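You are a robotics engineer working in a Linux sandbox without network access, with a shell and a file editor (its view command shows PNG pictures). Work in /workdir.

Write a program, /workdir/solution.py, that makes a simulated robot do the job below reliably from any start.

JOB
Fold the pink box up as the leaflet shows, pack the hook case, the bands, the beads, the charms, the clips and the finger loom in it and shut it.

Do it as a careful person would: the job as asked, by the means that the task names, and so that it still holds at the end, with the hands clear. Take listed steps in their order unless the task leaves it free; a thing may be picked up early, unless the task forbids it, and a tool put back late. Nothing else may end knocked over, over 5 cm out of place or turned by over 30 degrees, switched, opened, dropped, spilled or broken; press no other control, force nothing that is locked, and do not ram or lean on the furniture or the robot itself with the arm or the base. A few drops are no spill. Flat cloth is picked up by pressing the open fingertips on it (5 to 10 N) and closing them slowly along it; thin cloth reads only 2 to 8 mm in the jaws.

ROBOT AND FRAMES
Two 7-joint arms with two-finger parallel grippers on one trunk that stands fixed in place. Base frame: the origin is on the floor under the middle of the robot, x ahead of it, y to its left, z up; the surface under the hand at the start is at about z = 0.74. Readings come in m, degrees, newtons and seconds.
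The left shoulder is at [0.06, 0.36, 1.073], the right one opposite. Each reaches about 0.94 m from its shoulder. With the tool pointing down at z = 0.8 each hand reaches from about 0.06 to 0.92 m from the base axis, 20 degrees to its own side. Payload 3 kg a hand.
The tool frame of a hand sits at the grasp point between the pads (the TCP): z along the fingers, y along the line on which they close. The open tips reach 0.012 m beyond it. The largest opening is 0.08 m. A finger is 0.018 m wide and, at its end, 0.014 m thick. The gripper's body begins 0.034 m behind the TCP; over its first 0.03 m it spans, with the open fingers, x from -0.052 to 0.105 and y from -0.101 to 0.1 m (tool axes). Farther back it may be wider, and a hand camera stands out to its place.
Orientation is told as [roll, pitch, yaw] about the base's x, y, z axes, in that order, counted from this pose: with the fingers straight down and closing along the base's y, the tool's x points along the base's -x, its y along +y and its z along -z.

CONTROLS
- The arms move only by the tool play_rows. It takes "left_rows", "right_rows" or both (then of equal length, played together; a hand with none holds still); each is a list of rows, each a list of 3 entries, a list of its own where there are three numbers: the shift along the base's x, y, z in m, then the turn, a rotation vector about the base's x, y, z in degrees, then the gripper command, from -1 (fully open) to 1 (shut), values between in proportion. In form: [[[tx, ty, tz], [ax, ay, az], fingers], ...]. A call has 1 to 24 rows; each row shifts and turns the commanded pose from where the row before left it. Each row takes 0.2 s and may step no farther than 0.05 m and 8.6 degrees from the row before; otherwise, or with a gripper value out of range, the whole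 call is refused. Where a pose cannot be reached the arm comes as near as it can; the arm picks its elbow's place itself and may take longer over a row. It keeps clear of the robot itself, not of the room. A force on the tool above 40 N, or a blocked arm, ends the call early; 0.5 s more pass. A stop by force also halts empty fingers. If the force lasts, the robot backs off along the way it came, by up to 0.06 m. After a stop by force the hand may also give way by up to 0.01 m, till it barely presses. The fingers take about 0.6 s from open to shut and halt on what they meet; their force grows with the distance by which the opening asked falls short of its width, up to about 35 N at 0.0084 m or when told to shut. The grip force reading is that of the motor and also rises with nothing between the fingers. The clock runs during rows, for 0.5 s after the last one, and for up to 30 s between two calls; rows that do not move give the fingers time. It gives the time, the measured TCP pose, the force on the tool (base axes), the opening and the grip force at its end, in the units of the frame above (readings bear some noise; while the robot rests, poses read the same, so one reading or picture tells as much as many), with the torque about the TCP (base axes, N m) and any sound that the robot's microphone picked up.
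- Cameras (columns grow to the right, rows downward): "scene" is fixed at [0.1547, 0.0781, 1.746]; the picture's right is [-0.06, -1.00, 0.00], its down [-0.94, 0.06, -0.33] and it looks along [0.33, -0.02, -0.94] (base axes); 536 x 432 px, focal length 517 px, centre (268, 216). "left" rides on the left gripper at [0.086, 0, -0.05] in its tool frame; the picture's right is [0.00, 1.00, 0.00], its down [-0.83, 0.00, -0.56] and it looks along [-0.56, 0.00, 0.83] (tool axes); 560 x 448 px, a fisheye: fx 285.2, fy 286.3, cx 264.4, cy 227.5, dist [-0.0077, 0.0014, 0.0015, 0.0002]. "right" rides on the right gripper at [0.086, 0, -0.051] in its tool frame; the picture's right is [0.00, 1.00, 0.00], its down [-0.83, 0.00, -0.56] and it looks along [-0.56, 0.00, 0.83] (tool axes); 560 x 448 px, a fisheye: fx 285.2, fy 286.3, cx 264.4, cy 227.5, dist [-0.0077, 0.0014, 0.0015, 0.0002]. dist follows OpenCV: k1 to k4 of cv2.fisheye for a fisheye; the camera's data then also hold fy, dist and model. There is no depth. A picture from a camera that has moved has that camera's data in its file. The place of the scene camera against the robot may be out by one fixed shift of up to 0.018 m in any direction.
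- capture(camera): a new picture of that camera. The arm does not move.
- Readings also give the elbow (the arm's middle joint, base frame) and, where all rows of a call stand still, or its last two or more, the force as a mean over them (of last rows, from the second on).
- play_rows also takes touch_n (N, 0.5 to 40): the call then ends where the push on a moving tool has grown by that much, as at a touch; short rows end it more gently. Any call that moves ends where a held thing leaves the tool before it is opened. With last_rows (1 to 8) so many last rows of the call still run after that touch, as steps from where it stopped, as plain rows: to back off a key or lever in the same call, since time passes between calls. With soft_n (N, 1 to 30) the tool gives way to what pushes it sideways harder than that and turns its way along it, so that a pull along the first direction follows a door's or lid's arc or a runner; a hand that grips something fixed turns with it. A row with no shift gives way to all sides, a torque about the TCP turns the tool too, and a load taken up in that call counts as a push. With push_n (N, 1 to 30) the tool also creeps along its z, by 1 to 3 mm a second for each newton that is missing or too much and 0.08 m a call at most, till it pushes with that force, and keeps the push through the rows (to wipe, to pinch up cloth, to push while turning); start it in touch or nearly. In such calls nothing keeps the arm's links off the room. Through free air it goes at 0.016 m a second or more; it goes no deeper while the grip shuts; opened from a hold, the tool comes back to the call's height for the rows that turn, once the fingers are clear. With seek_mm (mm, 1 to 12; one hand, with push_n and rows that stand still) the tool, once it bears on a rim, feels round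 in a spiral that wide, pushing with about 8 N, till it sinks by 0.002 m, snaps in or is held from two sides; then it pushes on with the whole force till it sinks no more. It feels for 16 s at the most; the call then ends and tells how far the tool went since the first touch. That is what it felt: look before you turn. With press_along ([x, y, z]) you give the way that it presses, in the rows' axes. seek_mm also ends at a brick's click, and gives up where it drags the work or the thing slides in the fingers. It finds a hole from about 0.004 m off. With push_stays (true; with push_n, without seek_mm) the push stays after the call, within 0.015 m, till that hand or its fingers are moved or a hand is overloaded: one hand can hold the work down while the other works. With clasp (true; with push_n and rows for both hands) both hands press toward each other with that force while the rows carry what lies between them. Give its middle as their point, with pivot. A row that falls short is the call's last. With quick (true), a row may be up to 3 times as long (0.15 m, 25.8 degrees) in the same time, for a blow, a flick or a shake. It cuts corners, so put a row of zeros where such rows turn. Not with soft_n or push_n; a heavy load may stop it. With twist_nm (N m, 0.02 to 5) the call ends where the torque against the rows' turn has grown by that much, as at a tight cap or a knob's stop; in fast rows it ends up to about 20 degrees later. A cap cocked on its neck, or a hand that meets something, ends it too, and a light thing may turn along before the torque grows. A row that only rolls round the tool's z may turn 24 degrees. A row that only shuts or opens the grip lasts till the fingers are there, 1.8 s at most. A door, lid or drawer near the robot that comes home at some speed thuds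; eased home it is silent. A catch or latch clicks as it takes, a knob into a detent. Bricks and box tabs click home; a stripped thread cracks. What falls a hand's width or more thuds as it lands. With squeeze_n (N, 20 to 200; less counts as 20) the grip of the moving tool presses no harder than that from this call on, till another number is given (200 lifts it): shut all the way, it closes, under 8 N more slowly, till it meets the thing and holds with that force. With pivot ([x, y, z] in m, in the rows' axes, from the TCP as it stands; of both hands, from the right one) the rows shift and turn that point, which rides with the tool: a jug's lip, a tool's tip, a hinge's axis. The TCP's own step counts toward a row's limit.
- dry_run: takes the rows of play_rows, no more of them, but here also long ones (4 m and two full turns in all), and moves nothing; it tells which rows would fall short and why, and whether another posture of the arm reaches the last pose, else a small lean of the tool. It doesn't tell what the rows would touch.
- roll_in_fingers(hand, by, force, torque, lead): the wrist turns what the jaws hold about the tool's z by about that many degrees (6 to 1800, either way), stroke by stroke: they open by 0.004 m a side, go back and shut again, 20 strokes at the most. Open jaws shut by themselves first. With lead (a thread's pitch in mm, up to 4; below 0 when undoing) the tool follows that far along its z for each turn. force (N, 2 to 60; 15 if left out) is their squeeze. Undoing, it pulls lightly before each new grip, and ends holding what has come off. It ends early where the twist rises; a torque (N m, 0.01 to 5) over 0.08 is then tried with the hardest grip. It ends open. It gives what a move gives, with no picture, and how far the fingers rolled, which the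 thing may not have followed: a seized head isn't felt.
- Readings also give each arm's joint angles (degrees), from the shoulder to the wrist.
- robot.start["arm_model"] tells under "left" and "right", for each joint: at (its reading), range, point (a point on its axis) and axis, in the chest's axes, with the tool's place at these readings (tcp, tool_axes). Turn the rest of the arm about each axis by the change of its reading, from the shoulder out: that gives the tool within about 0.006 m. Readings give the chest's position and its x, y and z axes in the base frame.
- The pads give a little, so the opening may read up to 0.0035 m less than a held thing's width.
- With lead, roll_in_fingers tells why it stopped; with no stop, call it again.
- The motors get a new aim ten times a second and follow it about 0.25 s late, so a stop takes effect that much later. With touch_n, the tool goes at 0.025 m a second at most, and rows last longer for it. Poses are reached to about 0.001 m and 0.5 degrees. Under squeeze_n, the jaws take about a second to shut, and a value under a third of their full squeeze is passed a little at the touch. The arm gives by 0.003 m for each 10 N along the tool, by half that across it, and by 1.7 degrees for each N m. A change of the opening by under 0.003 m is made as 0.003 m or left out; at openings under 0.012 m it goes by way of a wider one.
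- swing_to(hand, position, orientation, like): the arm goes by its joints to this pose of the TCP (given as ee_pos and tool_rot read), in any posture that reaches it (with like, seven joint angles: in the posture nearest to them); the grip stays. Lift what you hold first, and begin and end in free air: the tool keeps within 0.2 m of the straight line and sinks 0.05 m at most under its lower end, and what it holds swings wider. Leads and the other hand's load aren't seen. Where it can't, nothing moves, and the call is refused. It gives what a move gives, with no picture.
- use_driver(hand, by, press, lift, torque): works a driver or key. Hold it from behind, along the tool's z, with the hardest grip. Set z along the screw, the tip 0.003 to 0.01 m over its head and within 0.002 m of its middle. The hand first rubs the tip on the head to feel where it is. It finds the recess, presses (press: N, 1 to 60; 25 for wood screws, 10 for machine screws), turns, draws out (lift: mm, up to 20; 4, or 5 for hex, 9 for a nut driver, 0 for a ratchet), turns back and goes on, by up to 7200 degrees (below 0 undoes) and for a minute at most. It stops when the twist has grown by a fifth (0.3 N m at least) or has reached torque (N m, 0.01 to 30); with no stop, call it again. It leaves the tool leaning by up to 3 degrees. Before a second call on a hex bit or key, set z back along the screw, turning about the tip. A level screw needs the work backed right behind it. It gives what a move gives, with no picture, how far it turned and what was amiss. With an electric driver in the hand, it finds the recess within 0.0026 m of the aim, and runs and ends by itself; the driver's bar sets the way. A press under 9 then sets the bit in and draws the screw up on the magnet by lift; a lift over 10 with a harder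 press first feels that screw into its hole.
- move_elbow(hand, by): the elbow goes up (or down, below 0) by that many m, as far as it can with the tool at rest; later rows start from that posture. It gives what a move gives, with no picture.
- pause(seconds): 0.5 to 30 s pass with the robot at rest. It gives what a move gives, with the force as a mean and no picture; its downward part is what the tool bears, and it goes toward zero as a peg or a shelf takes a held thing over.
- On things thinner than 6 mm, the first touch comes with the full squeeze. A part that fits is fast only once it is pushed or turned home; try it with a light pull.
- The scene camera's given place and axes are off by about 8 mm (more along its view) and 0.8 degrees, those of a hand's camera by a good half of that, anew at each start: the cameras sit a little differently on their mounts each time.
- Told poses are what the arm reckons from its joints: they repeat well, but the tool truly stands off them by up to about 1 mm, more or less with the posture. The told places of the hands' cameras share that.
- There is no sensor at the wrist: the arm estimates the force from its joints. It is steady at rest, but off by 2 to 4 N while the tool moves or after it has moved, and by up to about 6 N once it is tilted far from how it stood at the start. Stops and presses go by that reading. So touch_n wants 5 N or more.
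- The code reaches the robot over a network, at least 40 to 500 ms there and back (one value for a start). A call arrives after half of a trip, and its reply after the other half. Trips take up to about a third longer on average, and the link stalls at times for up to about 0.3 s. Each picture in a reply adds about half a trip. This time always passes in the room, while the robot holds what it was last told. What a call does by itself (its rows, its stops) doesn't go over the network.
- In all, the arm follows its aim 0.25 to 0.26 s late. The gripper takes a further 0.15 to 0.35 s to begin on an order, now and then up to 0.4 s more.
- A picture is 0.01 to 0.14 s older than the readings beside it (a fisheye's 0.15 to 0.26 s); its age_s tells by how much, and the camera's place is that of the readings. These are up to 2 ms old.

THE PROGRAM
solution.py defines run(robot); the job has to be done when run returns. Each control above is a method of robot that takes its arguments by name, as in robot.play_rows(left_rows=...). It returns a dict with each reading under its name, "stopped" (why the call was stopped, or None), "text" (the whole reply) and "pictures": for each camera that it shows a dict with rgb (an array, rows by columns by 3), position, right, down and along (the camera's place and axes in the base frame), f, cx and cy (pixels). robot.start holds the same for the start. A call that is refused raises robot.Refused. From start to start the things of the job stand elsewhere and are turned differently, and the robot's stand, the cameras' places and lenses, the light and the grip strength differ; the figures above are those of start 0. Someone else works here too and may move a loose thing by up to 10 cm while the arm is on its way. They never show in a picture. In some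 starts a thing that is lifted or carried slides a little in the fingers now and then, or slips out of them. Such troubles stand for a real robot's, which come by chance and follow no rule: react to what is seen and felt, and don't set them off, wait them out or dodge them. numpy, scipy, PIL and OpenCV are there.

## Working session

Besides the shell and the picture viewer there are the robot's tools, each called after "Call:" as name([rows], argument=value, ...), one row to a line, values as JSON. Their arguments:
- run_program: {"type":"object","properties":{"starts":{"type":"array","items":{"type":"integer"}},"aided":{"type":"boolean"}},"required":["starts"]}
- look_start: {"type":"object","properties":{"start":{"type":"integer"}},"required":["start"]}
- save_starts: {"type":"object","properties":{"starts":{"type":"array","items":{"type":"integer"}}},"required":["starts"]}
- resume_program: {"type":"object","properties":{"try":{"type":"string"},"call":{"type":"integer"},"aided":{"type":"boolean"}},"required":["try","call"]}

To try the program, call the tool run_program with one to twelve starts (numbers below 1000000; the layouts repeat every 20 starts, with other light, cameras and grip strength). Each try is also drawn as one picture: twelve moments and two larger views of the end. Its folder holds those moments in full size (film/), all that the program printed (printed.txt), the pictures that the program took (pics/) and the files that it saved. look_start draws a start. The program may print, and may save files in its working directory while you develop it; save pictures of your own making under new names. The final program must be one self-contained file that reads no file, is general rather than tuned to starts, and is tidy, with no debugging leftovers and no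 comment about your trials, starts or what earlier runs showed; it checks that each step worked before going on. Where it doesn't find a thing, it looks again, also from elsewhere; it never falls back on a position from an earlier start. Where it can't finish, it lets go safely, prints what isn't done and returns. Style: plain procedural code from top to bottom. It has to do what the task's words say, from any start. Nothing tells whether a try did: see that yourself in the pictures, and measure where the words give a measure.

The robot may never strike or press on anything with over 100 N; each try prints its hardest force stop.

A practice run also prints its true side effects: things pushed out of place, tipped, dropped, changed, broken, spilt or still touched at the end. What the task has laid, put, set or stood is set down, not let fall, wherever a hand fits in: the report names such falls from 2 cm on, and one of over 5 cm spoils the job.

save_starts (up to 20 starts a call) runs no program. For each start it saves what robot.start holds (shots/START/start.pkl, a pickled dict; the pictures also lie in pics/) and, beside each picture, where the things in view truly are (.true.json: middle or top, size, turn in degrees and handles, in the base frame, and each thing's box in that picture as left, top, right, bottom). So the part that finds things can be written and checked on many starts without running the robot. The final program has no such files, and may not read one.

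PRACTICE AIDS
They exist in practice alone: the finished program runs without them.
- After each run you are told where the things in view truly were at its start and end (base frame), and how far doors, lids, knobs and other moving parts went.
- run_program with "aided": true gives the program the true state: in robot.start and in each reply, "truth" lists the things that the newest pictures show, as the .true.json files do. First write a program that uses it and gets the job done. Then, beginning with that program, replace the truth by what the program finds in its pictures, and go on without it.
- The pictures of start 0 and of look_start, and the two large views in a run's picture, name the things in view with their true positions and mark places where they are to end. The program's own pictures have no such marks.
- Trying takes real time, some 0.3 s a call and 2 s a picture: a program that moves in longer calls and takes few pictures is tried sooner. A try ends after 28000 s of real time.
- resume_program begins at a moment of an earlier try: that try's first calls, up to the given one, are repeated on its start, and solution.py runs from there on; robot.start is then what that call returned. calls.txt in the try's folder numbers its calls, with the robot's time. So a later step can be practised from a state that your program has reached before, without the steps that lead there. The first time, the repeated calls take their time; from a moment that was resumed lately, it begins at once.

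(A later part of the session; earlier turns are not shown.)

```bash
cd /workdir; cat src/a_core.py
```

```text
import re

import numpy as np
import cv2
from scipy.optimize import least_squares
from scipy.spatial.transform import Rotation

TABLE = 740.0
TIP = 12.0
WRIST = 230.0
DOWN = np.diag([-1.0, 1.0, -1.0])
ELBOW_OUT = [-65, 55, 88, 140, -65, 70, 60]
S = {}


class Trouble(Exception):
    """A step could not be done."""


# ---------------------------------------------------------------- moving

def Rx(a):
    return Rotation.from_euler('x', a, degrees=True).as_matrix()


def Ry(a):
    return Rotation.from_euler('y', a, degrees=True).as_matrix()


def Rz(a):
    return Rotation.from_euler('z', a, degrees=True).as_matrix()


def sin(a):
    return np.sin(np.radians(a))


def cos(a):
    return np.cos(np.radians(a))


def set_frame(x, y, yaw, mirror):
    """Work in the box's frame: mm, x away from the robot, y toward the lid, z up from the table."""
    S['origin'] = np.array([x, y, TABLE])
    S['yaw'], S['mirror'] = yaw, mirror
    S['flip'] = np.diag([1.0, mirror, 1.0])
    S['axes'] = Rz(yaw) @ S['flip']
    S['arm'] = {'lid': 'left', 'front': 'right'} if mirror > 0 else {'lid': 'right', 'front': 'left'}


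def to_world(p):
    return S['origin'] + np.asarray(p, float) @ S['axes'].T


def to_box(p):
    return (np.asarray(p, float) - S['origin']) @ S['axes']


def measured(arm):
    """The fingertips' middle and the tool's axes, in the base frame."""
    axes = Rotation.from_euler('xyz', S['last'][arm + '_tool_rot'], degrees=True).as_matrix() @ DOWN
    return np.array(S['last'][arm + '_ee_pos']) * 1000 + TIP * axes[:, 2], axes


def where(hand):
    """A hand's pose in the box's frame: fingertips, turn from straight down, opening asked."""
    arm = S['arm'][hand]
    tip, axes = measured(arm)
    return to_box(tip), S['axes'].T @ axes @ S['flip'] @ DOWN, S['aim'][arm][2]


def force(hand):
    return np.array(S['last'][S['arm'][hand] + '_wrist_force']) @ S['axes']


def opening(hand):
    return S['last'][S['arm'][hand] + '_finger_gap'] * 1000


def resync(arm):
    tip, axes = measured(arm)
    S['aim'][arm] = (tip - TIP * axes[:, 2], axes, S['aim'][arm][2])


def begin(robot):
    S['robot'], S['last'] = robot, robot.start
    S.update(mount={'left': np.zeros(6), 'right': np.zeros(6)}, angles={}, things={}, packed=[], holding=None, heard='')
    S['aim'] = {arm: (None, None, robot.start[arm + '_finger_gap'] * 1000) for arm in ('left', 'right')}
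    for arm in S['aim']:
        resync(arm)


def move(step=40.0, turn=8.0, options=None, **paths):
    """Take each named hand through its poses (tip, turn, opening). Returns why it stopped, or None."""
    arms = {hand: S['arm'][hand] for hand in paths}
    rows, leg_of_row = {arm: [] for arm in arms.values()}, []
    for leg, poses in enumerate(zip(*paths.values())):
        legs, count = {}, 1
        for arm, (tip, tilt, gap) in zip(arms.values(), poses):
            axes = S['axes'] @ tilt @ DOWN @ S['flip']
            tcp = to_world(tip) - TIP * axes[:, 2]
            shift = tcp - S['aim'][arm][0]
            spin = Rotation.from_matrix(axes @ S['aim'][arm][1].T).as_rotvec(degrees=True)
            count = max(count, int(np.ceil(max(np.linalg.norm(shift) / step, np.linalg.norm(spin) / turn))))
            legs[arm] = shift, spin, float(np.clip(1 - gap / 40, -1, 1))
            S['aim'][arm] = tcp, axes, gap
        for arm, (shift, spin, fingers) in legs.items():
            rows[arm] += [[(shift / count / 1000).tolist(), (spin / count).tolist(), fingers]] * count
        leg_of_row += [leg] * count
    for first in range(0, len(leg_of_row), 24):
        S['last'] = S['robot'].play_rows(**{arm + '_rows': r[first:first + 24] for arm, r in rows.items()},
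                                         **(options or {}))
        S['heard'] += S['last'].get('heard') or ''
        trace(paths)  #DEV
        stop = S['last']['stopped'] or ('out of reach' if 'out of reach' in S['last']['text'] else None)
        if stop:
            for arm in S['aim'] if 'force' in stop else rows:
                resync(arm)
            if 'left the tool' in stop and S['holding']:
                S['holding'] = None
            elif 'left the tool' in stop:
                row = re.search(r'stopped in row (\d+)', S['last']['text'])
                done = leg_of_row[min(first + (int(row[1]) - 1 if row else 0), len(leg_of_row) - 1)]
                return move(step, turn, options, **{hand: path[done:] for hand, path in paths.items()})
            if 'passed its limit' in stop:
                raise Trouble('a hand ran into something')
            return stop
    return None


def wait(seconds):
    S['last'] = S['robot'].pause(seconds=seconds)
    trace([])  #DEV


def shifted(pose, by):
    return np.add(pose[0], by), pose[1], pose[2]


def raised(pose, z):
    return np.array([pose[0][0], pose[0][1], z]), pose[1], pose[2]


def aimed(hand):
    """The pose last asked of a hand, in the box's frame."""
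    tcp, axes, gap = S['aim'][S['arm'][hand]]
    return to_box(tcp + TIP * axes[:, 2]), S['axes'].T @ axes @ S['flip'] @ DOWN, gap


def rest_pose(hand, z=170):
    side = 1 if S['arm'][hand] == 'left' else -1
    return to_box([450, side * 370, TABLE + z]), Rz(-S['mirror'] * S['yaw']), 60


def other(hand):
    return 'front' if hand == 'lid' else 'lid'


def grip(hand, gap, options=None):
    """Open or shut the jaws where they are, and wait for them."""
    return move(options=options, **{hand: [(*aimed(hand)[:2], gap)]})


def from_shoulder(hand, point):
    return (point - to_box([60, 360 if S['arm'][hand] == 'left' else -360, 0])) * [1, 1, 0]


def within_reach(hand, pose):
    """The pose, leaned about the fingertips if its wrist would be too near to the shoulder or too far from it."""
    tip, tilt, gap = pose
    away = from_shoulder(hand, tip + WRIST * tilt[:, 2])
    distance = np.linalg.norm(away)
    more = np.clip(distance, np.interp(tip[2], [5, 70], [315, 375]), 770) - distance
    return tip, Rotation.from_rotvec(np.cross([0, 0, 1], away / distance) * more / WRIST).as_matrix() @ tilt, gap


def unload(*hands):
    """Take the weight off those of the hands that press down; slowly, since a sudden start jolts them."""
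    eased = {hand: [raised(aimed(hand), where(hand)[0][2] + 2)] for hand in hands if where(hand)[0][2] > aimed(hand)[0][2] + 2.5}
    if eased:
        move(step=3.5, **eased)


def travel(z=85, **goals):
    """Up, across and gently down again, so as to pass over the box and the things."""
    unload(*goals)
    paths = {}
    for hand, goal in goals.items():
        now, top = aimed(hand), max(z, goal[0][2])
        path = [raised(now, max(z, now[0][2]))] + [raised(goal, min(top, goal[0][2] + h)) for h in (top, 40, 20)]
        paths[hand] = [within_reach(hand, pose) for pose in path]
    stop = move(turn=8.4, **paths)
    for hand in goals:
        if np.linalg.norm(where(hand)[0] - aimed(hand)[0]) > 3.5:
            resync(S['arm'][hand])
    if not stop and any(goal[0][2] < z for goal in goals.values()):
        stop = move(step=7, **{hand: [goal] for hand, goal in goals.items()})
    return stop


def swing_elbow_out(arm, position):
    try:
        S['last'] = S['robot'].swing_to(hand=arm, position=position, orientation=[0, 0, 0], like=ELBOW_OUT)
    except S['robot'].Refused:
        print(f'The {arm} arm keeps its posture.')
    trace([])  #DEV
    resync(arm)


def keep_elbows_out():
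    """Keep to the posture in which the forearms come in from the sides and so never cross."""
    for hand, arm in S['arm'].items():
        if S['last'][arm + '_joint angles'][1] < 45:
            travel(**{hand: rest_pose(hand, 300), other(hand): rest_pose(other(hand))})
            log('SWING', arm)  #DEV
            swing_elbow_out(arm, S['last'][arm + '_ee_pos'])


def retire(*hands):
    goals = {hand: rest_pose(hand) for hand in hands if np.linalg.norm(aimed(hand)[0] - rest_pose(hand)[0]) > 20}
    if goals:
        travel(**goals)


def hold_down(hand, x, y, tilt, newtons=26, gap=70):
    """Pin the card to the table with both fingertips, until the hand is moved again."""
    pose = np.array([x, y, 3 + np.abs(tilt[2, :2]) @ [9, gap / 2 + 14]]), tilt, gap
    travel(**{hand: shifted(pose, [0, 0, 7])})
    free, depth = force(hand)[2], min(newtons / 3, 6)
    move(step=2, **{hand: [shifted(pose, [0, 0, -depth])]})
    depth += np.clip((newtons - force(hand)[2] + free) / 2.6, -1, 8)
    move(step=3, **{hand: [shifted(pose, [0, 0, -depth])]})
```

```bash
cd /workdir; cat src/b_see.py
```

```text
# ---------------------------------------------------------------- seeing the box

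def both_sides(name, parent, hinge, way, outline):
    """A panel on the far side of the blank and its mirror image on the near side."""
    return {side + name: (parent if parent in ('base', 'lid') else side + parent, (sign * hinge[0], hinge[1]),
                          (sign * way[0], way[1]), [(sign * x, y) for x, y in outline][::sign])
            for side, sign in (('far ', 1), ('near ', -1))}


def symmetric(half):
    return half + [(-x, y) for x, y in half[::-1]]


# name: parent, a point of its crease, the way out from the crease, outline (anticlockwise, flat, mm)
PANELS = {
    'base': (None, None, None, symmetric([(81.4, -71.6), (81.4, 71.6)])),
    **both_sides('side', 'base', (81.4, 0), (1, 0), [(81.4, -68.4), (128.5, -68.4), (128.5, 68.4), (81.4, 68.4)]),
    **both_sides('front ear', 'side', (0, -68.4), (0, -1),
                 [(84.8, -68.4), (84.8, -129.1), (116.4, -129.1), (126.6, -108.8), (126.6, -68.4)]),
    **both_sides('back ear', 'side', (0, 68.4), (0, 1),
                 [(126.6, 68.4), (126.6, 101.7), (116.4, 122), (84.8, 122), (84.8, 68.4)]),
    'front wall': ('base', (0, -71.6), (0, -1), symmetric([(81.4, -118.8), (81.4, -71.6)])),
    'wall top': ('front wall', (0, -118.8), (0, -1), symmetric([(78.6, -125.7), (78.6, -118.8)])),
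    'inner wall': ('wall top', (0, -125.7), (0, -1),
                   symmetric([(27, -171.3), (29, -174.3), (60, -174.3), (62, -171.3), (75.8, -171.3), (78.7, -125.7)])),
    'back wall': ('base', (0, 71.6), (0, 1), symmetric([(81.4, 71.6), (81.4, 118.4)])),
    'lid': ('back wall', (0, 118.4), (0, 1), symmetric([(78.4, 118.4), (78.4, 251.6)])),
    **both_sides('wing', 'lid', (77.2, 0), (1, 0),
                 [(77.2, 123.4), (92, 130), (104.3, 144.7), (115.8, 166.7), (115.8, 229.2), (77.2, 244.6)]),
    'flap': ('lid', (0, 251.6), (0, 1), symmetric([(72.3, 251.6), (60.5, 289.7)])),
}


def rim_points(outline):
    """Points every few mm round a panel, and the ways out from it there."""
    points, ways = [], []
    for a, b in zip(np.array(outline, float), np.roll(outline, -1, 0)):
        length = np.linalg.norm(b - a)
        for part in np.linspace(0, 1, int(length / 4) + 2)[1:-1]:
            points.append([*(a + part * (b - a)), 1.5])
            ways.append([(b[1] - a[1]) / length, (a[0] - b[0]) / length, 0])
    return np.array(points), np.array(ways)


RIMS = {name: rim_points(panel[3]) for name, panel in PANELS.items()}


def photograph(arm):
    return prepare(S['robot'].capture(camera=arm)['pictures'][arm], arm)


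def prepare(picture, arm):
    rgb = cv2.GaussianBlur(np.float32(picture['rgb']), (0, 0), 0.7)
    rows, columns = np.mgrid[:rgb.shape[0], :rgb.shape[1]]
    u, v = (columns - picture['cx']) / picture['f'], (rows - picture['cy']) / picture['fy']
    clear = (np.hypot(u, v) < 1.02) & (v < 0.52) & ((v < 0.24) | (np.abs(u) < 0.25))
    return dict(arm=arm, rgb=rgb, pink=rgb @ np.float32([1, -2, 1]), bright=rgb.sum(2) + 30, clear=np.float32(clear),
                place=np.array(picture['position']) * 1000,
                axes=np.array([picture[k] for k in ('right', 'down', 'along')]), dist=picture['dist'],
                focal=np.array([picture['f'], picture['fy']]), centre=np.array([picture['cx'], picture['cy']]))


def camera_pose(view):
    """The camera's place and axes, with what is known of how it sits on its mount."""
    mount = S['mount'][view['arm']]
    return view['place'] + mount[:3] @ view['axes'], Rotation.from_rotvec(mount[3:], degrees=True).as_matrix() @ view['axes']


def project(view, points):
    place, axes = camera_pose(view)
    rays = (points - place) @ axes.T
    across = np.linalg.norm(rays[..., :2], axis=-1) + 1e-9
    angle = np.arctan2(across, rays[..., 2])
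    bent = angle * (1 + sum(k * angle ** (2 * i + 2) for i, k in enumerate(view['dist'])))
    return view['centre'] + view['focal'] * rays[..., :2] * (bent / across)[..., None]


def sample(image, pixels):
    """An image's values at a rows-by-columns array of pixel positions."""
    return cv2.remap(np.float32(image), np.float32(pixels), None, cv2.INTER_LINEAR)


def in_view(view, pixels):
    return sample(view['clear'], pixels) > 0.99


def placings(pose, angles):
    """For each panel, the turn and shift that take its flat outline to where it is in the room."""
    placed = {'base': (Rz(pose[2]) @ S['flip'], np.array([pose[0], pose[1], TABLE]))}
    for name, (parent, hinge, way, _) in list(PANELS.items())[1:]:
        fold = Rotation.from_rotvec(np.array([way[1], -way[0], 0]) * float(angles.get(name, 0)), degrees=True).as_matrix()
        turn, shift = placed[parent]
        placed[name] = turn @ fold, shift + turn @ (np.eye(3) - fold) @ [*hinge, 1.5]
    return placed


def rim_in_room(view, placed, names=PANELS):
    """The rims of these panels on the faces turned to the camera, with the ways out from them and along them."""
    rims = []
    for name in names:
        turn, shift = placed[name]
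        points, out = RIMS[name][0] @ turn.T + shift, RIMS[name][1] @ turn.T
        points += 1.5 * np.sign((view['place'] - points) @ turn[:, 2])[:, None] * turn[:, 2]
        rims.append([points, out, np.cross(turn[:, 2], out)])
    return np.concatenate(rims, axis=1)


def silhouette(view, placed, names=PANELS):
    mask = np.zeros(view['pink'].shape, np.uint8)
    for name in names:
        cv2.fillConvexPoly(mask, cv2.convexHull(np.int32(project(view, rim_in_room(view, placed, [name])[0]) * 8)), 1, shift=3)
    return cv2.morphologyEx(mask, cv2.MORPH_CLOSE, np.ones((7, 7)))


def rim_in_picture(view, rim):
    """The rim's pixels, its outward normals there, and how many pixels a mm of the panel covers along them."""
    pixels = project(view, rim[0])
    out, along = project(view, rim[0] + rim[1]) - pixels, project(view, rim[0] + rim[2]) - pixels
    normals = along[:, ::-1] * [1, -1] / (np.linalg.norm(along, axis=1, keepdims=True) + 1e-9)
    scale = np.sum(out * normals, 1)
    return pixels, normals * np.sign(scale)[:, None], np.abs(scale)


def find_steps(view, pixels, normals, reach):
    """Along each normal, the place within reach where pink ends, and whether there is one."""
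    offsets = np.arange(-reach - 3, reach + 3.1, 0.5)
    line = pixels[:, None] + offsets[:, None] * normals[:, None]
    profile, bright = sample(view['pink'], line), sample(view['bright'], line)
    fall = profile[:, :-4] - profile[:, 4:]
    best = 4 + np.argmax((fall * (1 - 0.5 * (offsets[2:-2] / (reach + 1)) ** 2))[:, 4:-4], 1)
    at = np.arange(len(pixels))
    weights = np.maximum(np.stack([fall[at, best + k] for k in range(-3, 4)], 1) - 0.4 * fall[at, best][:, None], 1e-6)
    middle = offsets[best + 2] + 0.5 * (weights @ np.arange(-3, 4)) / weights.sum(1)
    inside, outside = profile[at, best - 3], profile[at, best + 7]
    good = (inside > 0.05 * bright[at, best - 3]) & (outside < 0.5 * inside) & in_view(view, line).all(1)
    return pixels + middle[:, None] * normals, good


def fit_box(views, pose, angles, free=(), reaches=(8, 4, 2), calibrate=False):
    """Fit the box's pose, the free angles and, if asked, the cameras' mounts to the box's outline in the pictures.

    Returns the pose, the angles and the share of the outline in view that was found where they put it."""
    def unpack(x):
        if calibrate:
            S['mount'] = {'left': x[-12:-6], 'right': x[-6:]}
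        return placings(x[:3], {**angles, **dict(zip(free, x[3:]))})

    def misses(x):
        placed = unpack(x)
        parts = [np.sum((project(view, rim_in_room(view, placed)[0][good]) - found[good]) * normals[good], 1)
                 for view, (found, good, normals, _) in zip(views, marks)]
        return np.concatenate(parts + [(x - guess) / spread])

    guess = np.array([*pose, *(angles[name] for name in free), *([0] * 12 if calibrate else [])], float)
    spread = np.array([100, 100, 50] + [10] * len(free) + ([4, 4, 4, 0.5, 0.5, 0.5] * 2 if calibrate else []))
    x = np.concatenate([guess[:-12], S['mount']['left'], S['mount']['right']]) if calibrate else guess
    for reach in reaches:
        placed, marks = unpack(x), []
        for view in views:
            pixels, normals, scale = rim_in_picture(view, rim_in_room(view, placed))
            found, good = find_steps(view, pixels, normals, reach)
            beyond = (pixels + 2.5 * normals)[:, None]
            usable = (scale > 0.25) & (in_view(view, beyond) & (sample(silhouette(view, placed), beyond) < 0.1))[:, 0]
            marks.append((found, good & usable, normals, usable))
        x = least_squares(misses, x, loss='cauchy', f_scale=reach / 4, max_nfev=8, ftol=1e-4).x
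    close = np.sum(np.abs(misses(x)[:-len(x)]) < 1.5)
    S['dbg'] = marks, misses(x)[:-len(x)]  #DEV
    return x[:3], {**angles, **dict(zip(free, x[3:]))}, close / max(sum(mark[3].sum() for mark in marks), 30)


def borne_by(name):
    """A panel and all that hang on it."""
    return [name] + [each for child, panel in PANELS.items() if panel[0] == name for each in borne_by(child)]


def free_rim(name):
    """Which points of a panel's rim lie on a cut edge and not on a crease."""
    creases = [PANELS[each][1:3] for each in PANELS if each != 'base' and name in (each, PANELS[each][0])]
    return np.all([np.abs((RIMS[name][0][:, :2] - hinge) @ way) > 1 for hinge, way in creases], 0)


def search_angle(views, pose, angles, name, choices):
    """The angle at which a panel and those it bears cover the pink best, with their cut edges along edges in the pictures."""
    names = borne_by(name)
    free = np.concatenate([free_rim(each) for each in names])
    scores = np.zeros(len(choices))
    for view in views:
        rest = silhouette(view, placings(pose, angles), [each for each in PANELS if each not in names])
        worth = (is_pink(view['rgb']) * 2 - 1) * view['clear'] * (1 - rest)
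        for number, angle in enumerate(choices):
            placed = placings(pose, {**angles, name: angle})
            rim = rim_in_room(view, placed, names)[:, free]
            pixels, normals, _ = rim_in_picture(view, rim)
            line = pixels[:, None] + np.array([-1.5, 1.5])[:, None] * normals[:, None]
            change = np.diff(np.log(sample(view['rgb'], line) + 10), axis=1)[:, 0]
            edge = np.clip((np.abs(change[:, 1]) + 2 * np.maximum(change[:, 1] - change[:, 0], 0)) / 0.2, 0, 1)
            length = np.linalg.norm(project(view, rim[0] + rim[2]) - pixels, axis=1) * in_view(view, line).all(1)
            scores[number] += (edge - 0.2) @ length + worth[silhouette(view, placed, names) > 0].sum() / 25
    S['scores'] = scores  #DEV
    return float(choices[np.argmax(scores)])


GRID = 2.0
PLAN = np.stack([*np.meshgrid(np.arange(100, 950, GRID), np.arange(-750, 750, GRID), indexing='ij')], -1)


def from_above(views, z, plan=PLAN):
    """The pictures laid out on a level plane, each spot taken from the camera that sees it most steeply."""
    points = np.dstack([plan, np.full(plan.shape[:2], TABLE + z)])
    rgb, steepest = np.zeros(points.shape, np.float32), np.zeros(plan.shape[:2])
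    for view in views:
        pixels = project(view, points)
        steep = in_view(view, pixels) * (view['place'][2] - TABLE) / np.linalg.norm(points - view['place'], axis=2)
        better = steep > steepest
        rgb[better], steepest[better] = sample(view['rgb'], pixels)[better], steep[better]
    return rgb


def is_pink(rgb):
    red, green, blue = np.moveaxis(rgb, -1, 0)
    return (red + blue - 2 * green > 0.065 * (red + green + blue + 30)) & (red > 0.95 * blue) & (red > 1.1 * green)


def guess_box(views, angles, yaws):
    """The box's rough pose, from the largest pink patch on the table."""
    pink = cv2.morphologyEx(np.uint8(is_pink(from_above(views, 3))), cv2.MORPH_OPEN, np.ones((5, 5)))
    count, labels, stats, _ = cv2.connectedComponentsWithStats(cv2.morphologyEx(pink, cv2.MORPH_CLOSE, np.ones((7, 7))))
    if count < 2:
        return None
    patch = np.pad(np.float32(labels == 1 + np.argmax(stats[1:, 4]))[::2, ::2], 80)
    best = (0, None)
    for yaw in yaws:
        stencil = np.zeros((161, 161), np.float32)
        for name, (turn, shift) in placings([0, 0, yaw], angles).items():
            corners = (RIMS[name][0] @ turn.T + shift)[:, 1::-1] / (2 * GRID) + 80
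            cv2.fillConvexPoly(stencil, cv2.convexHull(np.int32(np.round(corners))), 1)
        _, overlap, _, (column, row) = cv2.minMaxLoc(cv2.matchTemplate(patch, stencil, cv2.TM_CCORR))
        if overlap / stencil.sum() > best[0]:
            best = overlap / stencil.sum(), np.array([*(PLAN[0, 0] + np.array([row, column]) * 2 * GRID), yaw])
    return best[1]


# ---------------------------------------------------------------- seeing the table and the things

def step_map(views, contrast):
    """How much the colour changes along x at each spot of the table, by that measure. Also tells where it was seen."""
    total, count = np.zeros(PLAN.shape[:2]), np.zeros(PLAN.shape[:2])
    for view in views:
        rgb = from_above([view], 0)
        near, far = rgb[:-4] + 10, rgb[4:] + 10
        seen = (near[..., 0] > 10) & (far[..., 0] > 10) & ~is_pink(near) & ~is_pink(far)
        seen &= np.linalg.norm(PLAN[2:-2] - view['place'][:2], axis=2) < 1.7 * (view['place'][2] - TABLE)
        total[2:-2] += seen * contrast(np.log(far / near))
        count[2:-2] += seen
    return np.float32(total / np.maximum(count, 1)), np.float32(count > 0)


def sheared(image, yaw):
    """A map of the table with lines of that yaw made level; rows tell where they cross y = 0."""
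    x = PLAN[..., 0] - np.tan(np.radians(yaw)) * PLAN[..., 1]
    return sample(image, (np.dstack([PLAN[..., 1], x]) - PLAN[0, 0, ::-1]) / GRID)


def find_leaflet(views, beyond):
    """The two ends of the leaflet's foot: a straight border, farther than that x, with white behind it."""
    steps, _ = step_map(views, lambda change: np.clip(change[..., :2].mean(-1) / 0.25, -0.5, 1))
    best = (0.3, None)
    for yaw in range(-30, 31):
        along = cv2.blur(sheared(steps, yaw), (int(420 * cos(yaw) / GRID), 1), borderType=cv2.BORDER_CONSTANT)
        x = PLAN[..., 0] - np.tan(np.radians(yaw)) * PLAN[..., 1]
        at = np.unravel_index(np.argmax(along * (x > beyond)), x.shape)
        if along[at] > best[0]:
            best = along[at], [x[at], PLAN[at][1]] + np.outer([-210, 210], [-sin(yaw), cos(yaw)])
    S['q'] = best[0]  #DEV
    return best[1]


def find_table_edge(views, before):
    """The table's front edge: the last long straight border short of that x. Returns its x at y = 0 and its slope."""
    steps, seen = step_map(views, lambda change: np.clip(np.abs(change).max(-1) / 0.15, 0, 1))
    steps, seen = steps * (np.abs(PLAN[..., 1]) < 500), seen * (np.abs(PLAN[..., 1]) < 500)
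    yaws, rows = np.arange(-12, 12.1, 0.5), np.sum(PLAN[:, 0, 0] < before)
    shares = np.array([sheared(steps, yaw).sum(1) / np.maximum(sheared(seen, yaw).sum(1), 200) for yaw in yaws])[:, :rows]
    last = np.nonzero(shares.max(0) > 0.8 * shares.max())[0][-1]
    shares[:, :max(last - 5, 0)] = 0
    turn, row = np.unravel_index(np.argmax(shares), shares.shape)
    S['q'] = shares.max()  #DEV
    return PLAN[row, 0, 0], -np.tan(np.radians(yaws[turn]))


def disc(radius, *heights):
    return np.array([[radius * cos(a), radius * sin(a), z] for a in range(0, 360, 10) for z in heights])


def block(length, width, *heights):
    return np.array([[x * length / 2, y * width / 2, z] for x in (-1, 1) for y in (-1, 1) for z in heights])


# hue: the range of its colour in degrees; shape: the coloured part; grip: the width between the jaws
THINGS = {
    'hook case': dict(hue=(196, 235), shape=block(100, 20, 0, 17), grip=20, length=100),
    'finger loom': dict(hue=(80, 145), shape=np.vstack([block(52, 26, 0, 7), block(28, 4, 23)]), grip=26, length=52),
    'clips': dict(hue=(150, 196), shape=disc(16, 17), grip=36, length=36),
    'bands': dict(hue=(80, 145), shape=disc(21.5, 14, 21), grip=43, length=43),
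    'beads': dict(hue=(10, 38), shape=disc(21.5, 14, 21), grip=43, length=43),
    'charms': dict(hue=(250, 305), shape=disc(21.5, 14, 21), grip=43, length=43),
}
COMPASS = disc(1, 0)[:, :2]


def onto_plane(view, pixels, z):
    place, axes = camera_pose(view)
    flat = (pixels - view['centre']) / view['focal']
    bent = angle = np.linalg.norm(flat, axis=-1, keepdims=True) + 1e-9
    for _ in range(3):
        angle = bent / (1 + sum(k * angle ** (2 * i + 2) for i, k in enumerate(view['dist'])))
    rays = np.concatenate([flat / bent * np.sin(angle), np.cos(angle)], -1) @ axes
    return place[:2] + rays[..., :2] * (TABLE + z - place[2]) / np.minimum(rays[..., 2:], -1e-3)


def fit_thing(view, shape, outline, floor):
    """The pose at which a shape has that outline in the picture, and by how many mm it is off."""
    place, top = camera_pose(view)[0], floor + shape[:, 2].max()
    points = onto_plane(view, outline, top)
    extent = (points @ COMPASS.T).max(0)

    def misses(x):
        body = shape @ Rz(x[2]).T + [x[0], x[1], TABLE + floor] - place
        shadow = place[:2] + body[:, :2] * (TABLE + top - place[2]) / body[:, 2:]
        return np.append((shadow @ COMPASS.T).max(0) + x[3] - extent, 2 * x[3])

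    middle, (a, b), yaw = cv2.minAreaRect(np.float32(points))
    fit = least_squares(misses, [*middle, yaw + 90 * (b > a), 0], max_nfev=10)
    return fit.x[:3], np.sqrt(np.mean(fit.fun ** 2))


def colour_outlines(view, name, least):
    """The convex outlines of the patches that have a thing's hue, at that saturation or more."""
    hue, strength, value = cv2.split(cv2.cvtColor(view['rgb'], cv2.COLOR_RGB2HSV))
    low, high = THINGS[name]['hue']
    mask = np.uint8((hue > low) & (hue < high) & (strength > least) & (value > 25))
    patches = cv2.findContours(cv2.morphologyEx(mask, cv2.MORPH_CLOSE, np.ones((3, 3))), cv2.RETR_EXTERNAL, cv2.CHAIN_APPROX_SIMPLE)[0]
    return [hull for hull in map(cv2.convexHull, patches) if cv2.contourArea(hull) > 80]


def floors_at(name, spot):
    """The heights on which a thing may lie there: the table, the tray's floor or another thing in the tray."""
    if 'inner wall' not in S['angles'] or np.abs(to_box([*spot, TABLE])).max() > 82:
        return [0]
    return [3] if name in S['packed'] else [3, 22]


def find_thing(views, name):
    """A thing's x, y, yaw and the height it lies on, from the picture that shows it best, or None."""
    thing, best = THINGS[name], (np.inf, None)
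    for view in views:
        for least in (0.2, 0.3, 0.45):
            for outline in colour_outlines(view, name, least):
                outline = np.float32(outline)
                if not in_view(view, outline + [[-3, -3], [3, 3], [3, -3], [-3, 3]]).all():
                    continue
                middle, size, _ = cv2.minAreaRect(np.float32(onto_plane(view, outline[:, 0], 20)))
                for floor in floors_at(name, middle) if abs(max(size) / thing['length'] - 1) < 0.3 else []:
                    pose, error = fit_thing(view, thing['shape'], outline[:, 0], floor)
                    distance = np.linalg.norm([*pose[:2], TABLE] - view['place'])
                    if error < 1.2 + distance / 400 and on_table(pose) and distance < 550:
                        best = min(best, ((error + 0.5) * distance, (*pose, floor)))
    return None if best[1] is None else np.array(best[1])


def on_table(spot, margin=0.0):
    return S['edge'][0] + S['edge'][1] * spot[1] + margin < spot[0] < 900 and abs(spot[1]) < 680


def clutter_map(views):
    """For each spot of the table, the share of its surroundings that is not plain."""
    busy, seen = np.zeros(PLAN.shape[:2], np.float32), np.zeros(PLAN.shape[:2], np.uint8)
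    for view in views:
        light = np.log(from_above([view], 0).sum(2) + 30)
        near = np.linalg.norm(PLAN - view['place'][:2], axis=2) < 1.3 * (view['place'][2] - TABLE)
        inside = cv2.erode(np.uint8((light > 3.5) & near), np.ones((5, 5)))
        busy = np.maximum(busy, inside * (cv2.morphologyEx(light, cv2.MORPH_GRADIENT, np.ones((3, 3))) > 0.22))
        seen |= inside
    return cv2.blur(np.float32(np.maximum(busy, 1 - seen)), (55, 55))


# ---------------------------------------------------------------- looking

SWINGS = {'side': np.arange(0, 121, 2), 'ear': np.arange(-20, 125, 2), 'wall': np.arange(0, 95, 2),
          'top': np.arange(0, 95, 3), 'wing': np.arange(0, 131, 2), 'flap': np.arange(0, 121, 2),
          'lid': np.arange(0, 101, 2)}


def over(x, y, z, turn):
    return np.array([x, y, z], float), Rz(turn), 80


def pictures(**goals):
    travel(**goals)
    return [photograph(S['arm'][hand]) for hand in goals]


def fit_folds(views, pose, moved):
    pose, angles, _ = fit_box(views, pose, S['angles'], reaches=(12, 6, 3))
    for name in moved:
        angles[name] = search_angle(views, pose, angles, name, SWINGS[name.split()[-1]])
    return fit_box(views, pose, angles, [name for name in moved if 'ear' not in name.split()], (5, 2))


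def locate(views, moved=()):
    """Bring the box's pose, and the angles of the panels that were moved, up to date. Tells whether that worked."""
    fit = fit_folds(views, S['pose'], moved)
    elsewhere = guess_box(views, fit[1], S['pose'][2] + np.arange(-45, 46, 3)) if fit[2] < 0.75 else None
    if elsewhere is not None:
        fit = max(fit, fit_folds(views, elsewhere, moved), key=lambda each: each[2])
    seen(*fit, moved)  #DEV
    if fit[2] < 0.5:
        return False
    S['pose'], S['angles'] = fit[:2]
    set_frame(*S['pose'], S['mirror'])
    return True


def note_things(views):
    for name in THINGS:
        found = find_thing(views, name)
        if found is not None:
            S['things'][name] = found


def look(*moved):
    """Look at the box from both ends, if need be from elsewhere too."""
    keep_elbows_out()
    for x, z in ((0, 190), (-50, 250), (-100, 210)):
        views = attempt(pictures, front=over(x, -150, z, 90), lid=over(x, 200, z, -90))
        if views and locate(views, moved):
            note_things(views)
            return views
    raise Trouble('the box cannot be made out')


def search_for(name):
    """Look for a thing near where it was, then all over the table."""
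    spots = [(x, y) for x in (470, 380, 560) for y in (400, -370, 130, -130)]
    if name in S['things']:
        last = S['things'][name][:2]
        spots = [last + [-40, 60], last + [-90, -60]] + sorted(spots, key=lambda spot: np.linalg.norm(last - spot))
    for x, y in spots:
        x, y, _ = to_box([np.clip(x, 330, S['leaflet'][:, 0].min() - 40), y, 0])
        hand = 'lid' if y > 0 else 'front'
        retire(other(hand))
        found = find_thing(pictures(**{hand: over(x, y, 210, 0)}), name)
        if found is not None:
            S['things'][name] = found
            return
    raise Trouble(f'the {name} cannot be found')


def working_distance(wanted, to_leaflet, overhanging):
    """How far out to lay the card: its near edge well on the table, or else well over the table's edge."""
    x = min(max(S['edge'][0] + 150, wanted), S['leaflet'][:, 0].min() - to_leaflet)
    return x if x > S['edge'][0] + overhanging + 30 else min(x, S['edge'][0] + overhanging)


def survey():
    """Find the blank, the leaflet, the table's edge and the things, and how the cameras sit on their mounts."""
    set_frame(420, 0, 0, 1)
    swing_elbow_out('left', [0.5, 0.2, 0.98])
    swing_elbow_out('right', [0.5, -0.2, 0.98])
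    views = []
    for x, y, z, turn in ((0, 170, 230, 0), (0, 200, 250, 90), (-20, 420, 250, 90), (50, 420, 230, 0), (-30, 170, 270, 45)):
        views += pictures(lid=over(x, y, z, -turn), front=over(x, -y, z, turn))
        pose = guess_box(views, {}, range(-180, 180, 3)) if len(views) >= 8 else None
        if pose is not None:
            pose, _, share = fit_box(views, pose, {}, reaches=(14, 8, 4, 2), calibrate=True)
            if share > 0.7:
                break
    else:
        raise Trouble('the blank cannot be found')
    S['pose'] = np.array([*pose[:2], (pose[2] + 90) % 180 - 90])
    S['leaflet'], S['edge'] = find_leaflet(views, pose[0] + 80), find_table_edge(views, pose[0])
    if S['leaflet'] is None:
        raise Trouble('the leaflet cannot be found')
    S['clutter'] = clutter_map(views)
    mirror = 1 if cos(pose[2]) > 0 else -1
    S['place'] = np.array([working_distance(430, 190, 115), -35 * mirror, 0])
    set_frame(*S['place'], mirror)
    note_things(views)
    for name in THINGS:
        if name not in S['things']:
            search_for(name)
```

```bash
cd /workdir; cat src/c_fold.py
```

```text
# ---------------------------------------------------------------- folding

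FAR_SIDE = dict(name='far side', at=(81.4, 0), way=0, width=47.1, hand='front', roll=0, lean=24)
NEAR_SIDE = dict(name='near side', at=(-81.4, 0), way=180, width=47.1, hand='lid', roll=180, lean=15)
FAR_WING = dict(name='far wing', at=(77.2, 198), way=0, width=38.6, hand='lid', roll=0, lean=24)
NEAR_WING = dict(name='near wing', at=(-77.2, 198), way=180, width=38.6, hand='lid', roll=180, lean=18)
FRONT = dict(name='front wall', at=(0, -71.6), way=-90, width=99.7, hand='front', roll=180, lean=12)
FLAP = dict(name='flap', at=(0, 251.6), way=90, width=38.1, hand='lid', roll=180, lean=28)
STRIDE = 20.0


def panel_pose(panel, contact, corner, tilt):
    """The pose that brings a point of the fingers to a point given from the panel's crease (x outward)."""
    way = Rz(panel['way'])
    tip = np.array([*panel['at'], 1.5]) + way @ (np.asarray(contact) - tilt @ np.asarray(corner))
    return tip, way @ tilt @ Rz(panel['roll']), STRIDE


def edge_pose(panel, angle, lean, roll, yaw, finger, depth, squeeze):
    """One finger's outer corner on the upper rim of the panel's edge, depth mm above the finger's end."""
    across = finger * (STRIDE / 2 + 14)
    contact = Ry(-angle) @ [panel['width'] - squeeze, across, 1.5]
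    return panel_pose(panel, contact, [-9, across, depth], Ry(lean) @ Rx(roll) @ Rz(yaw))


def push_pose(panel, angle, lean, depth=9.0, squeeze=0.0):
    """Both fingers against the outside of the panel when it stands at that angle."""
    if angle + lean < 90:
        contact, corner = [panel['width'] - squeeze, 0, -1.5], [-9, 0, depth]
    else:
        contact, corner = [panel['width'] - depth, 0, -1.5 - 18 * max(sin(angle + lean - 180), 0)], [-9, 0, 0]
    return panel_pose(panel, Ry(-angle) @ contact, corner, Ry(lean))


def sweep(first, last, each=8.0):
    return np.linspace(first, last, int(abs(last - first) / each) + 2)


def catch_edge(panel, deeper):
    """Get the fingers below a flat panel's edge: one drags the edge up, the other steps down beside it."""
    hand, out = panel['hand'], Rz(panel['way'])[:, 0]
    up = np.degrees(7.0 / panel['width'])
    lean = -max(up, 6)
    start = edge_pose(panel, 0, -5, -1, 6, 1, 4, -5)
    travel(**{hand: shifted(start, [0, 0, 7])})
    free = force(hand)[2]
    move(step=2.5, **{hand: [start]})
    sink = [0, 0, max(force(hand)[2] - free - 3, 0) / 2 - np.clip(where(hand)[0][2] - 0.6, 0, 3) - deeper]
    move(**{hand: [shifted(start, sink)]})
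    free, squeeze = force(hand) @ out, 7.0
    for _ in range(4):
        move(step=3, **{hand: [shifted(edge_pose(panel, 0, -5, -1, 6, 1, 4, squeeze), sink)]})
        push = force(hand) @ out - free
        if push > 10:
            break
        squeeze += (13 - push) / 2
    lift = 0.0
    for _ in range(3):
        move(step=2, turn=3, **{hand: [shifted(edge_pose(panel, up, lean, -1, 6, 1, 4, squeeze), [0, 0, lift])]})
        off = where(hand)[0] - edge_pose(panel, up, lean, -1, 6, 1, 4, 0)[0]
        push = force(hand) @ out - free
        if push < 2.5:
            return None
        if push > 9 and off[2] > -0.5:
            break
        squeeze += max(12 - push, 0) / 2
        lift += max(0.7 - off[2], 0)
    found = dict(panel, at=tuple(panel['at'] + (off @ out) * out[:2]))
    squeeze += off @ out
    roll = np.degrees((5.3 + off[2]) / (STRIDE + 28))
    steps = [edge_pose(found, up, lean, roll, 6, 1, 4, squeeze), edge_pose(found, up, lean, roll, 0, 1, 4, squeeze),
             edge_pose(found, up, lean, roll, -6, -1, 10.1 + off[2], squeeze),
             edge_pose(found, up * 1.6, 0, 0, -6, -1, 10.1 + off[2], squeeze), push_pose(found, up * 2.4, 5, 7, squeeze)]
    move(step=2.5, turn=4, **{hand: [shifted(pose, [0, 0, lift]) for pose in steps]})
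    return found if force(hand) @ out - free > 4 else None


def raise_edge(panel, angle):
    """Bring a flat panel up to that angle, the hand leaning out more as it goes. Notes where the card has slid."""
    hand, lean = panel['hand'], panel['lean']
    for deeper in (0, 1):
        found = catch_edge(panel, deeper)
        if found:
            first = np.degrees(21 / panel['width'])
            move(step=7, **{hand: [push_pose(found, a, np.interp(a, [30, 100], [5, lean]), 7, 3)
                                   for a in sweep(first, angle)]})
            resync(S['arm'][hand])
            return found
        move(step=6, **{hand: [shifted(aimed(hand), Rz(panel['way']) @ [20, 0, 0])]})
    raise Trouble(f"the {panel['name']} would not come up from the table")


def ease_off(panels, angle, leans):
    """Let the panels spring back under the fingers."""
    back = sweep(angle, 0.45 * angle, 14)
    move(step=14, **{p['hand']: [push_pose(p, a, lean, 9, -3) for a in back] + [push_pose(p, back[-1], lean, 9, -14)]
                     for p, lean in zip(panels, leans)})


def pin_beside(panel):
    """Pin the card next to a side or a wing with the hand that is not to fold it."""
    x, lean = (-55, -25) if panel['way'] == 0 else (35, 22)
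    retire(panel['hand'])
    hold_down(other(panel['hand']), x, panel['at'][1], Ry(lean))


def start_side(panel):
    pin_beside(panel)
    raise_edge(panel, 105)
    ease_off([panel], 105, [panel['lean']])


def squeeze_sides(angle):
    """Bend both sides well past upright, each hand backing the other."""
    travel(**{p['hand']: push_pose(p, 45, 0, 9, -10) for p in (FAR_SIDE, NEAR_SIDE)})
    move(step=7, **{p['hand']: [push_pose(p, a, np.interp(a, [75, 120], [0, lean])) for a in sweep(45, angle)]
                    for p, lean in ((FAR_SIDE, 30), (NEAR_SIDE, 16))})
    wait(6)
    ease_off([FAR_SIDE, NEAR_SIDE], angle, [30, 16])


def straighten_sides():
    sides = FAR_SIDE, NEAR_SIDE
    travel(**{p['hand']: push_pose(p, 70, 12, 9, -8) for p in sides})
    move(step=6, **{p['hand']: [push_pose(p, a, 12) for a in (72, 83, 95, 95)] + [push_pose(p, 72, 12)] for p in sides})


def ear_pose(side, end, angle, reach=41.0, gap=30.0):
    """The outer fingertip low against the outside of an ear that is folded in by that angle."""
    along = np.array([-side * sin(angle), end * cos(angle), 0])
    outward = np.array([side * cos(angle), end * sin(angle), 0])
    clear = 1.5 + np.abs(outward) @ [7, 9, 0]
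    finger = np.array([side * 84.0, end * 68.4, np.interp(angle, [0, 90], [9, 16])]) + reach * along + clear * outward
    tilt = Ry(side * np.interp(angle, [70, 120, 160], [11, 0, -9]))
    return finger - tilt @ [side * (gap / 2 + 7), 0, 0], tilt @ Rz(-end * 90), gap


def fold_ears(end, sides, angle):
    """Fold ears at the front (end -1) or the back (end 1) while the other hand pins the card."""
    hand = 'front' if end < 0 else 'lid'
    hold_down(other(hand), 0, -end * 150, Rx(end * 10) @ Rz(end * 90), 22)
    for side in sides:
        travel(**{hand: ear_pose(side, end, -20)})
        move(step=12, **{hand: [ear_pose(side, end, a) for a in sweep(-20, angle, 12)]})
        wait(2.5)
        move(step=16, **{hand: [ear_pose(side, end, a) for a in sweep(angle, 0.4 * angle, 18)]})


def wall_top(front):
    """Where the front wall's upper crease is (y, z) when the wall stands at that angle."""
    return -71.6 - 47.2 * cos(front), 1.5 + 47.2 * sin(front)


def over_pose(found, front, total, lean):
    """Both fingers on the inner wall, a little above the wall's top."""
    y, z = wall_top(front)
    rest = dict(found, at=(0, y + found['at'][1] + 71.6), width=51.2)
    return shifted(push_pose(rest, total, lean, 20), [0, 0, z - 1.5])


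def raise_front():
    """Raise the front wall and bend its top over the ears."""
    hold_down('lid', 0, 30, Rx(-8) @ Rz(-90), 24, 40)
    found = raise_edge(FRONT, 80)
    move(step=7, front=[over_pose(found, 78, 78, 15)])
    move(step=7, front=[over_pose(found, np.interp(a, [78, 110], [78, 90]), a, np.interp(a, [78, 130, 165], [15, 25, 15]))
                        for a in sweep(85, 166)])
    wait(2)
    move(step=12, front=[over_pose(found, *at, 20) for at in ((78, 140), (66, 116), (54, 92), (42, 75))])


def roll_pose(hinge, angle, reach, lean, gap):
    """Jaws across the front wall, the inner fingertip on a panel that points at that angle from its hinge (y, z)."""
    along, outward = np.array([0, -cos(angle), sin(angle)]), np.array([0, -sin(angle), -cos(angle)])
    across = Rx(lean)[:, 1]
    pad = np.array([0, *hinge]) + reach * along + (1.5 + max(-14 * across @ outward, 0)) * outward
    return pad - gap / 2 * across, Rx(lean), gap


def clamp_pose(z, lean, gap):
    """The outer fingertip against the upright front wall, the inner one at height z."""
    across = Rx(lean)[:, 1]
    return np.array([0, -73.5, z - gap * across[2]]) + gap / 2 * across, Rx(lean), gap


def rock_home():
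    """Bear down on the pinched wall and rock the hand, so that the pads walk the tabs down into their slots."""
    free = force('front')[2]

    def bearing(newtons):
        return shifted(aimed('front'), [0, 0, (force('front')[2] - free - newtons) / 2.8])

    for angle in (0, 4, 6, 6, 7, 7):
        tip, tilt, _ = bearing(24)
        move(step=2, turn=2, front=[(tip, Ry(a) @ tilt, 0) for a in (angle, -angle, 0)])
        if 'click' in S['heard']:
            break
    move(step=3, front=[bearing(0)])


def roll_front():
    """Sweep the inner wall down over the front ears, pressing close to its crease, and pinch it upright."""
    hold_down('lid', 0, 165, Rx(-8) @ Rz(-90), 14)
    front = S['angles']['front wall']
    total = front + S['angles']['wall top'] + S['angles'].get('inner wall', 0)
    path = [roll_pose(wall_top(wall), a, np.interp(a, [100, 160], [35, 24]), 30, 43)
            for wall, a in np.linspace((front - 4, total - 3), (87.5, 160), 12)]
    travel(front=shifted(path[0], [0, -10, 0]), z=110)
    move(step=7, front=path)
    move(step=2, turn=2, front=[roll_pose(wall_top(90), *at, 43) for at in ((168, 24, 30), (176, 26, 30), (184, 29, 30), (192, 32, 28))]
         + [clamp_pose(36, 14, 40), clamp_pose(31, 8, 39)])
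    wait(2)
    move(step=2, front=[clamp_pose(*at) for at in ((24, 2, 38), (16, 0, 34), (10, 0, 30))])
    for z, squeeze in (9.5, 20), (12, 30), (12, 35):
        resync(S['arm']['front'])
        move(step=1.5, front=[clamp_pose(z, 0, gap) for gap in (25, 20, 15)])
        move(step=1, options=dict(squeeze_n=squeeze), front=[(*clamp_pose(z, 0, 10)[:2], 0)])
        grip('front', 0)
        if opening('front') < 11:
            rock_home()
        grip('front', max(opening('front') + 8, 25))
        if 'click' in S['heard']:
            break


def lock_front():
    """Press on the wall's top, so that the tabs click into their slots."""
    top = np.array([0, -65, 56.0]), Rz(90), 60
    travel(front=top)
    move(step=3, options=dict(touch_n=28), front=[raised(top, 38)])


def attempt(action, *args, **named):
    """Do something that may fail. The next look tells how far it got."""
    try:
        return action(*args, **named)
    except Trouble as trouble:
        print(f'Trying again: {trouble}.')
        move(step=3.5, **{hand: [shifted(aimed(hand), [0, 0, 15])] for hand in S['arm']})
        return None


def tries(what, count=4):
    """Counts the tries at a step, and gives up after the last."""
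    yield from range(count)
    raise Trouble(what)


def fold_sides():
    for panel in (FAR_SIDE, NEAR_SIDE):
        for _ in tries(f"the {panel['name']} is not raised"):
            clear_way()
            attempt(start_side, panel)
            look('far side', 'near side')
            if S['angles'][panel['name']] > 35:
                break
    for again in tries('the sides do not stay up'):
        attempt(squeeze_sides, 153 + 4 * again)
        S['angles'].update({'far side': 87, 'near side': 87})
        look('far side', 'near side')
        if min(S['angles']['far side'], S['angles']['near side']) > 78:
            break


def fold_all_ears():
    for end, name, angle in ((1, ' back ear', 162), (-1, ' front ear', 146)):
        ears = {1: 'far' + name, -1: 'near' + name}
        left = list(ears)
        for again in tries(f'a{name} is not folded in'):
            attempt(fold_ears, end, left, angle + 4 * again)
            look('far side', 'near side', *ears.values())
            left = [side for side in ears if S['angles'][ears[side]] < 74]
            if not left:
                break
    for _ in tries('the sides are not upright'):
        attempt(straighten_sides)
        look('far side', 'near side')
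        if min(S['angles']['far side'], S['angles']['near side']) > 81:
            break


def fold_front():
    for _ in tries('the front wall is not raised'):
        clear_way()
        attempt(raise_front)
        S['angles'].update({'front wall': 50, 'wall top': 31})
        look('front wall', 'wall top')
        if S['angles']['front wall'] > 35 and S['angles']['wall top'] > 12:
            break
    S['heard'] = ''
    for _ in tries('the tabs have not clicked home'):
        attempt(roll_front)
        attempt(lock_front)
        if 'click' in S['heard']:
            break
        S['angles'].update({'front wall': 53, 'wall top': 53, 'inner wall': 58})
        look('inner wall', 'wall top', 'front wall')
    S['angles'].update({name: 90 for name in PANELS if 'front' in name or 'side' in name}, **{'wall top': 88, 'inner wall': 92})
    look('far back ear', 'near back ear')
```

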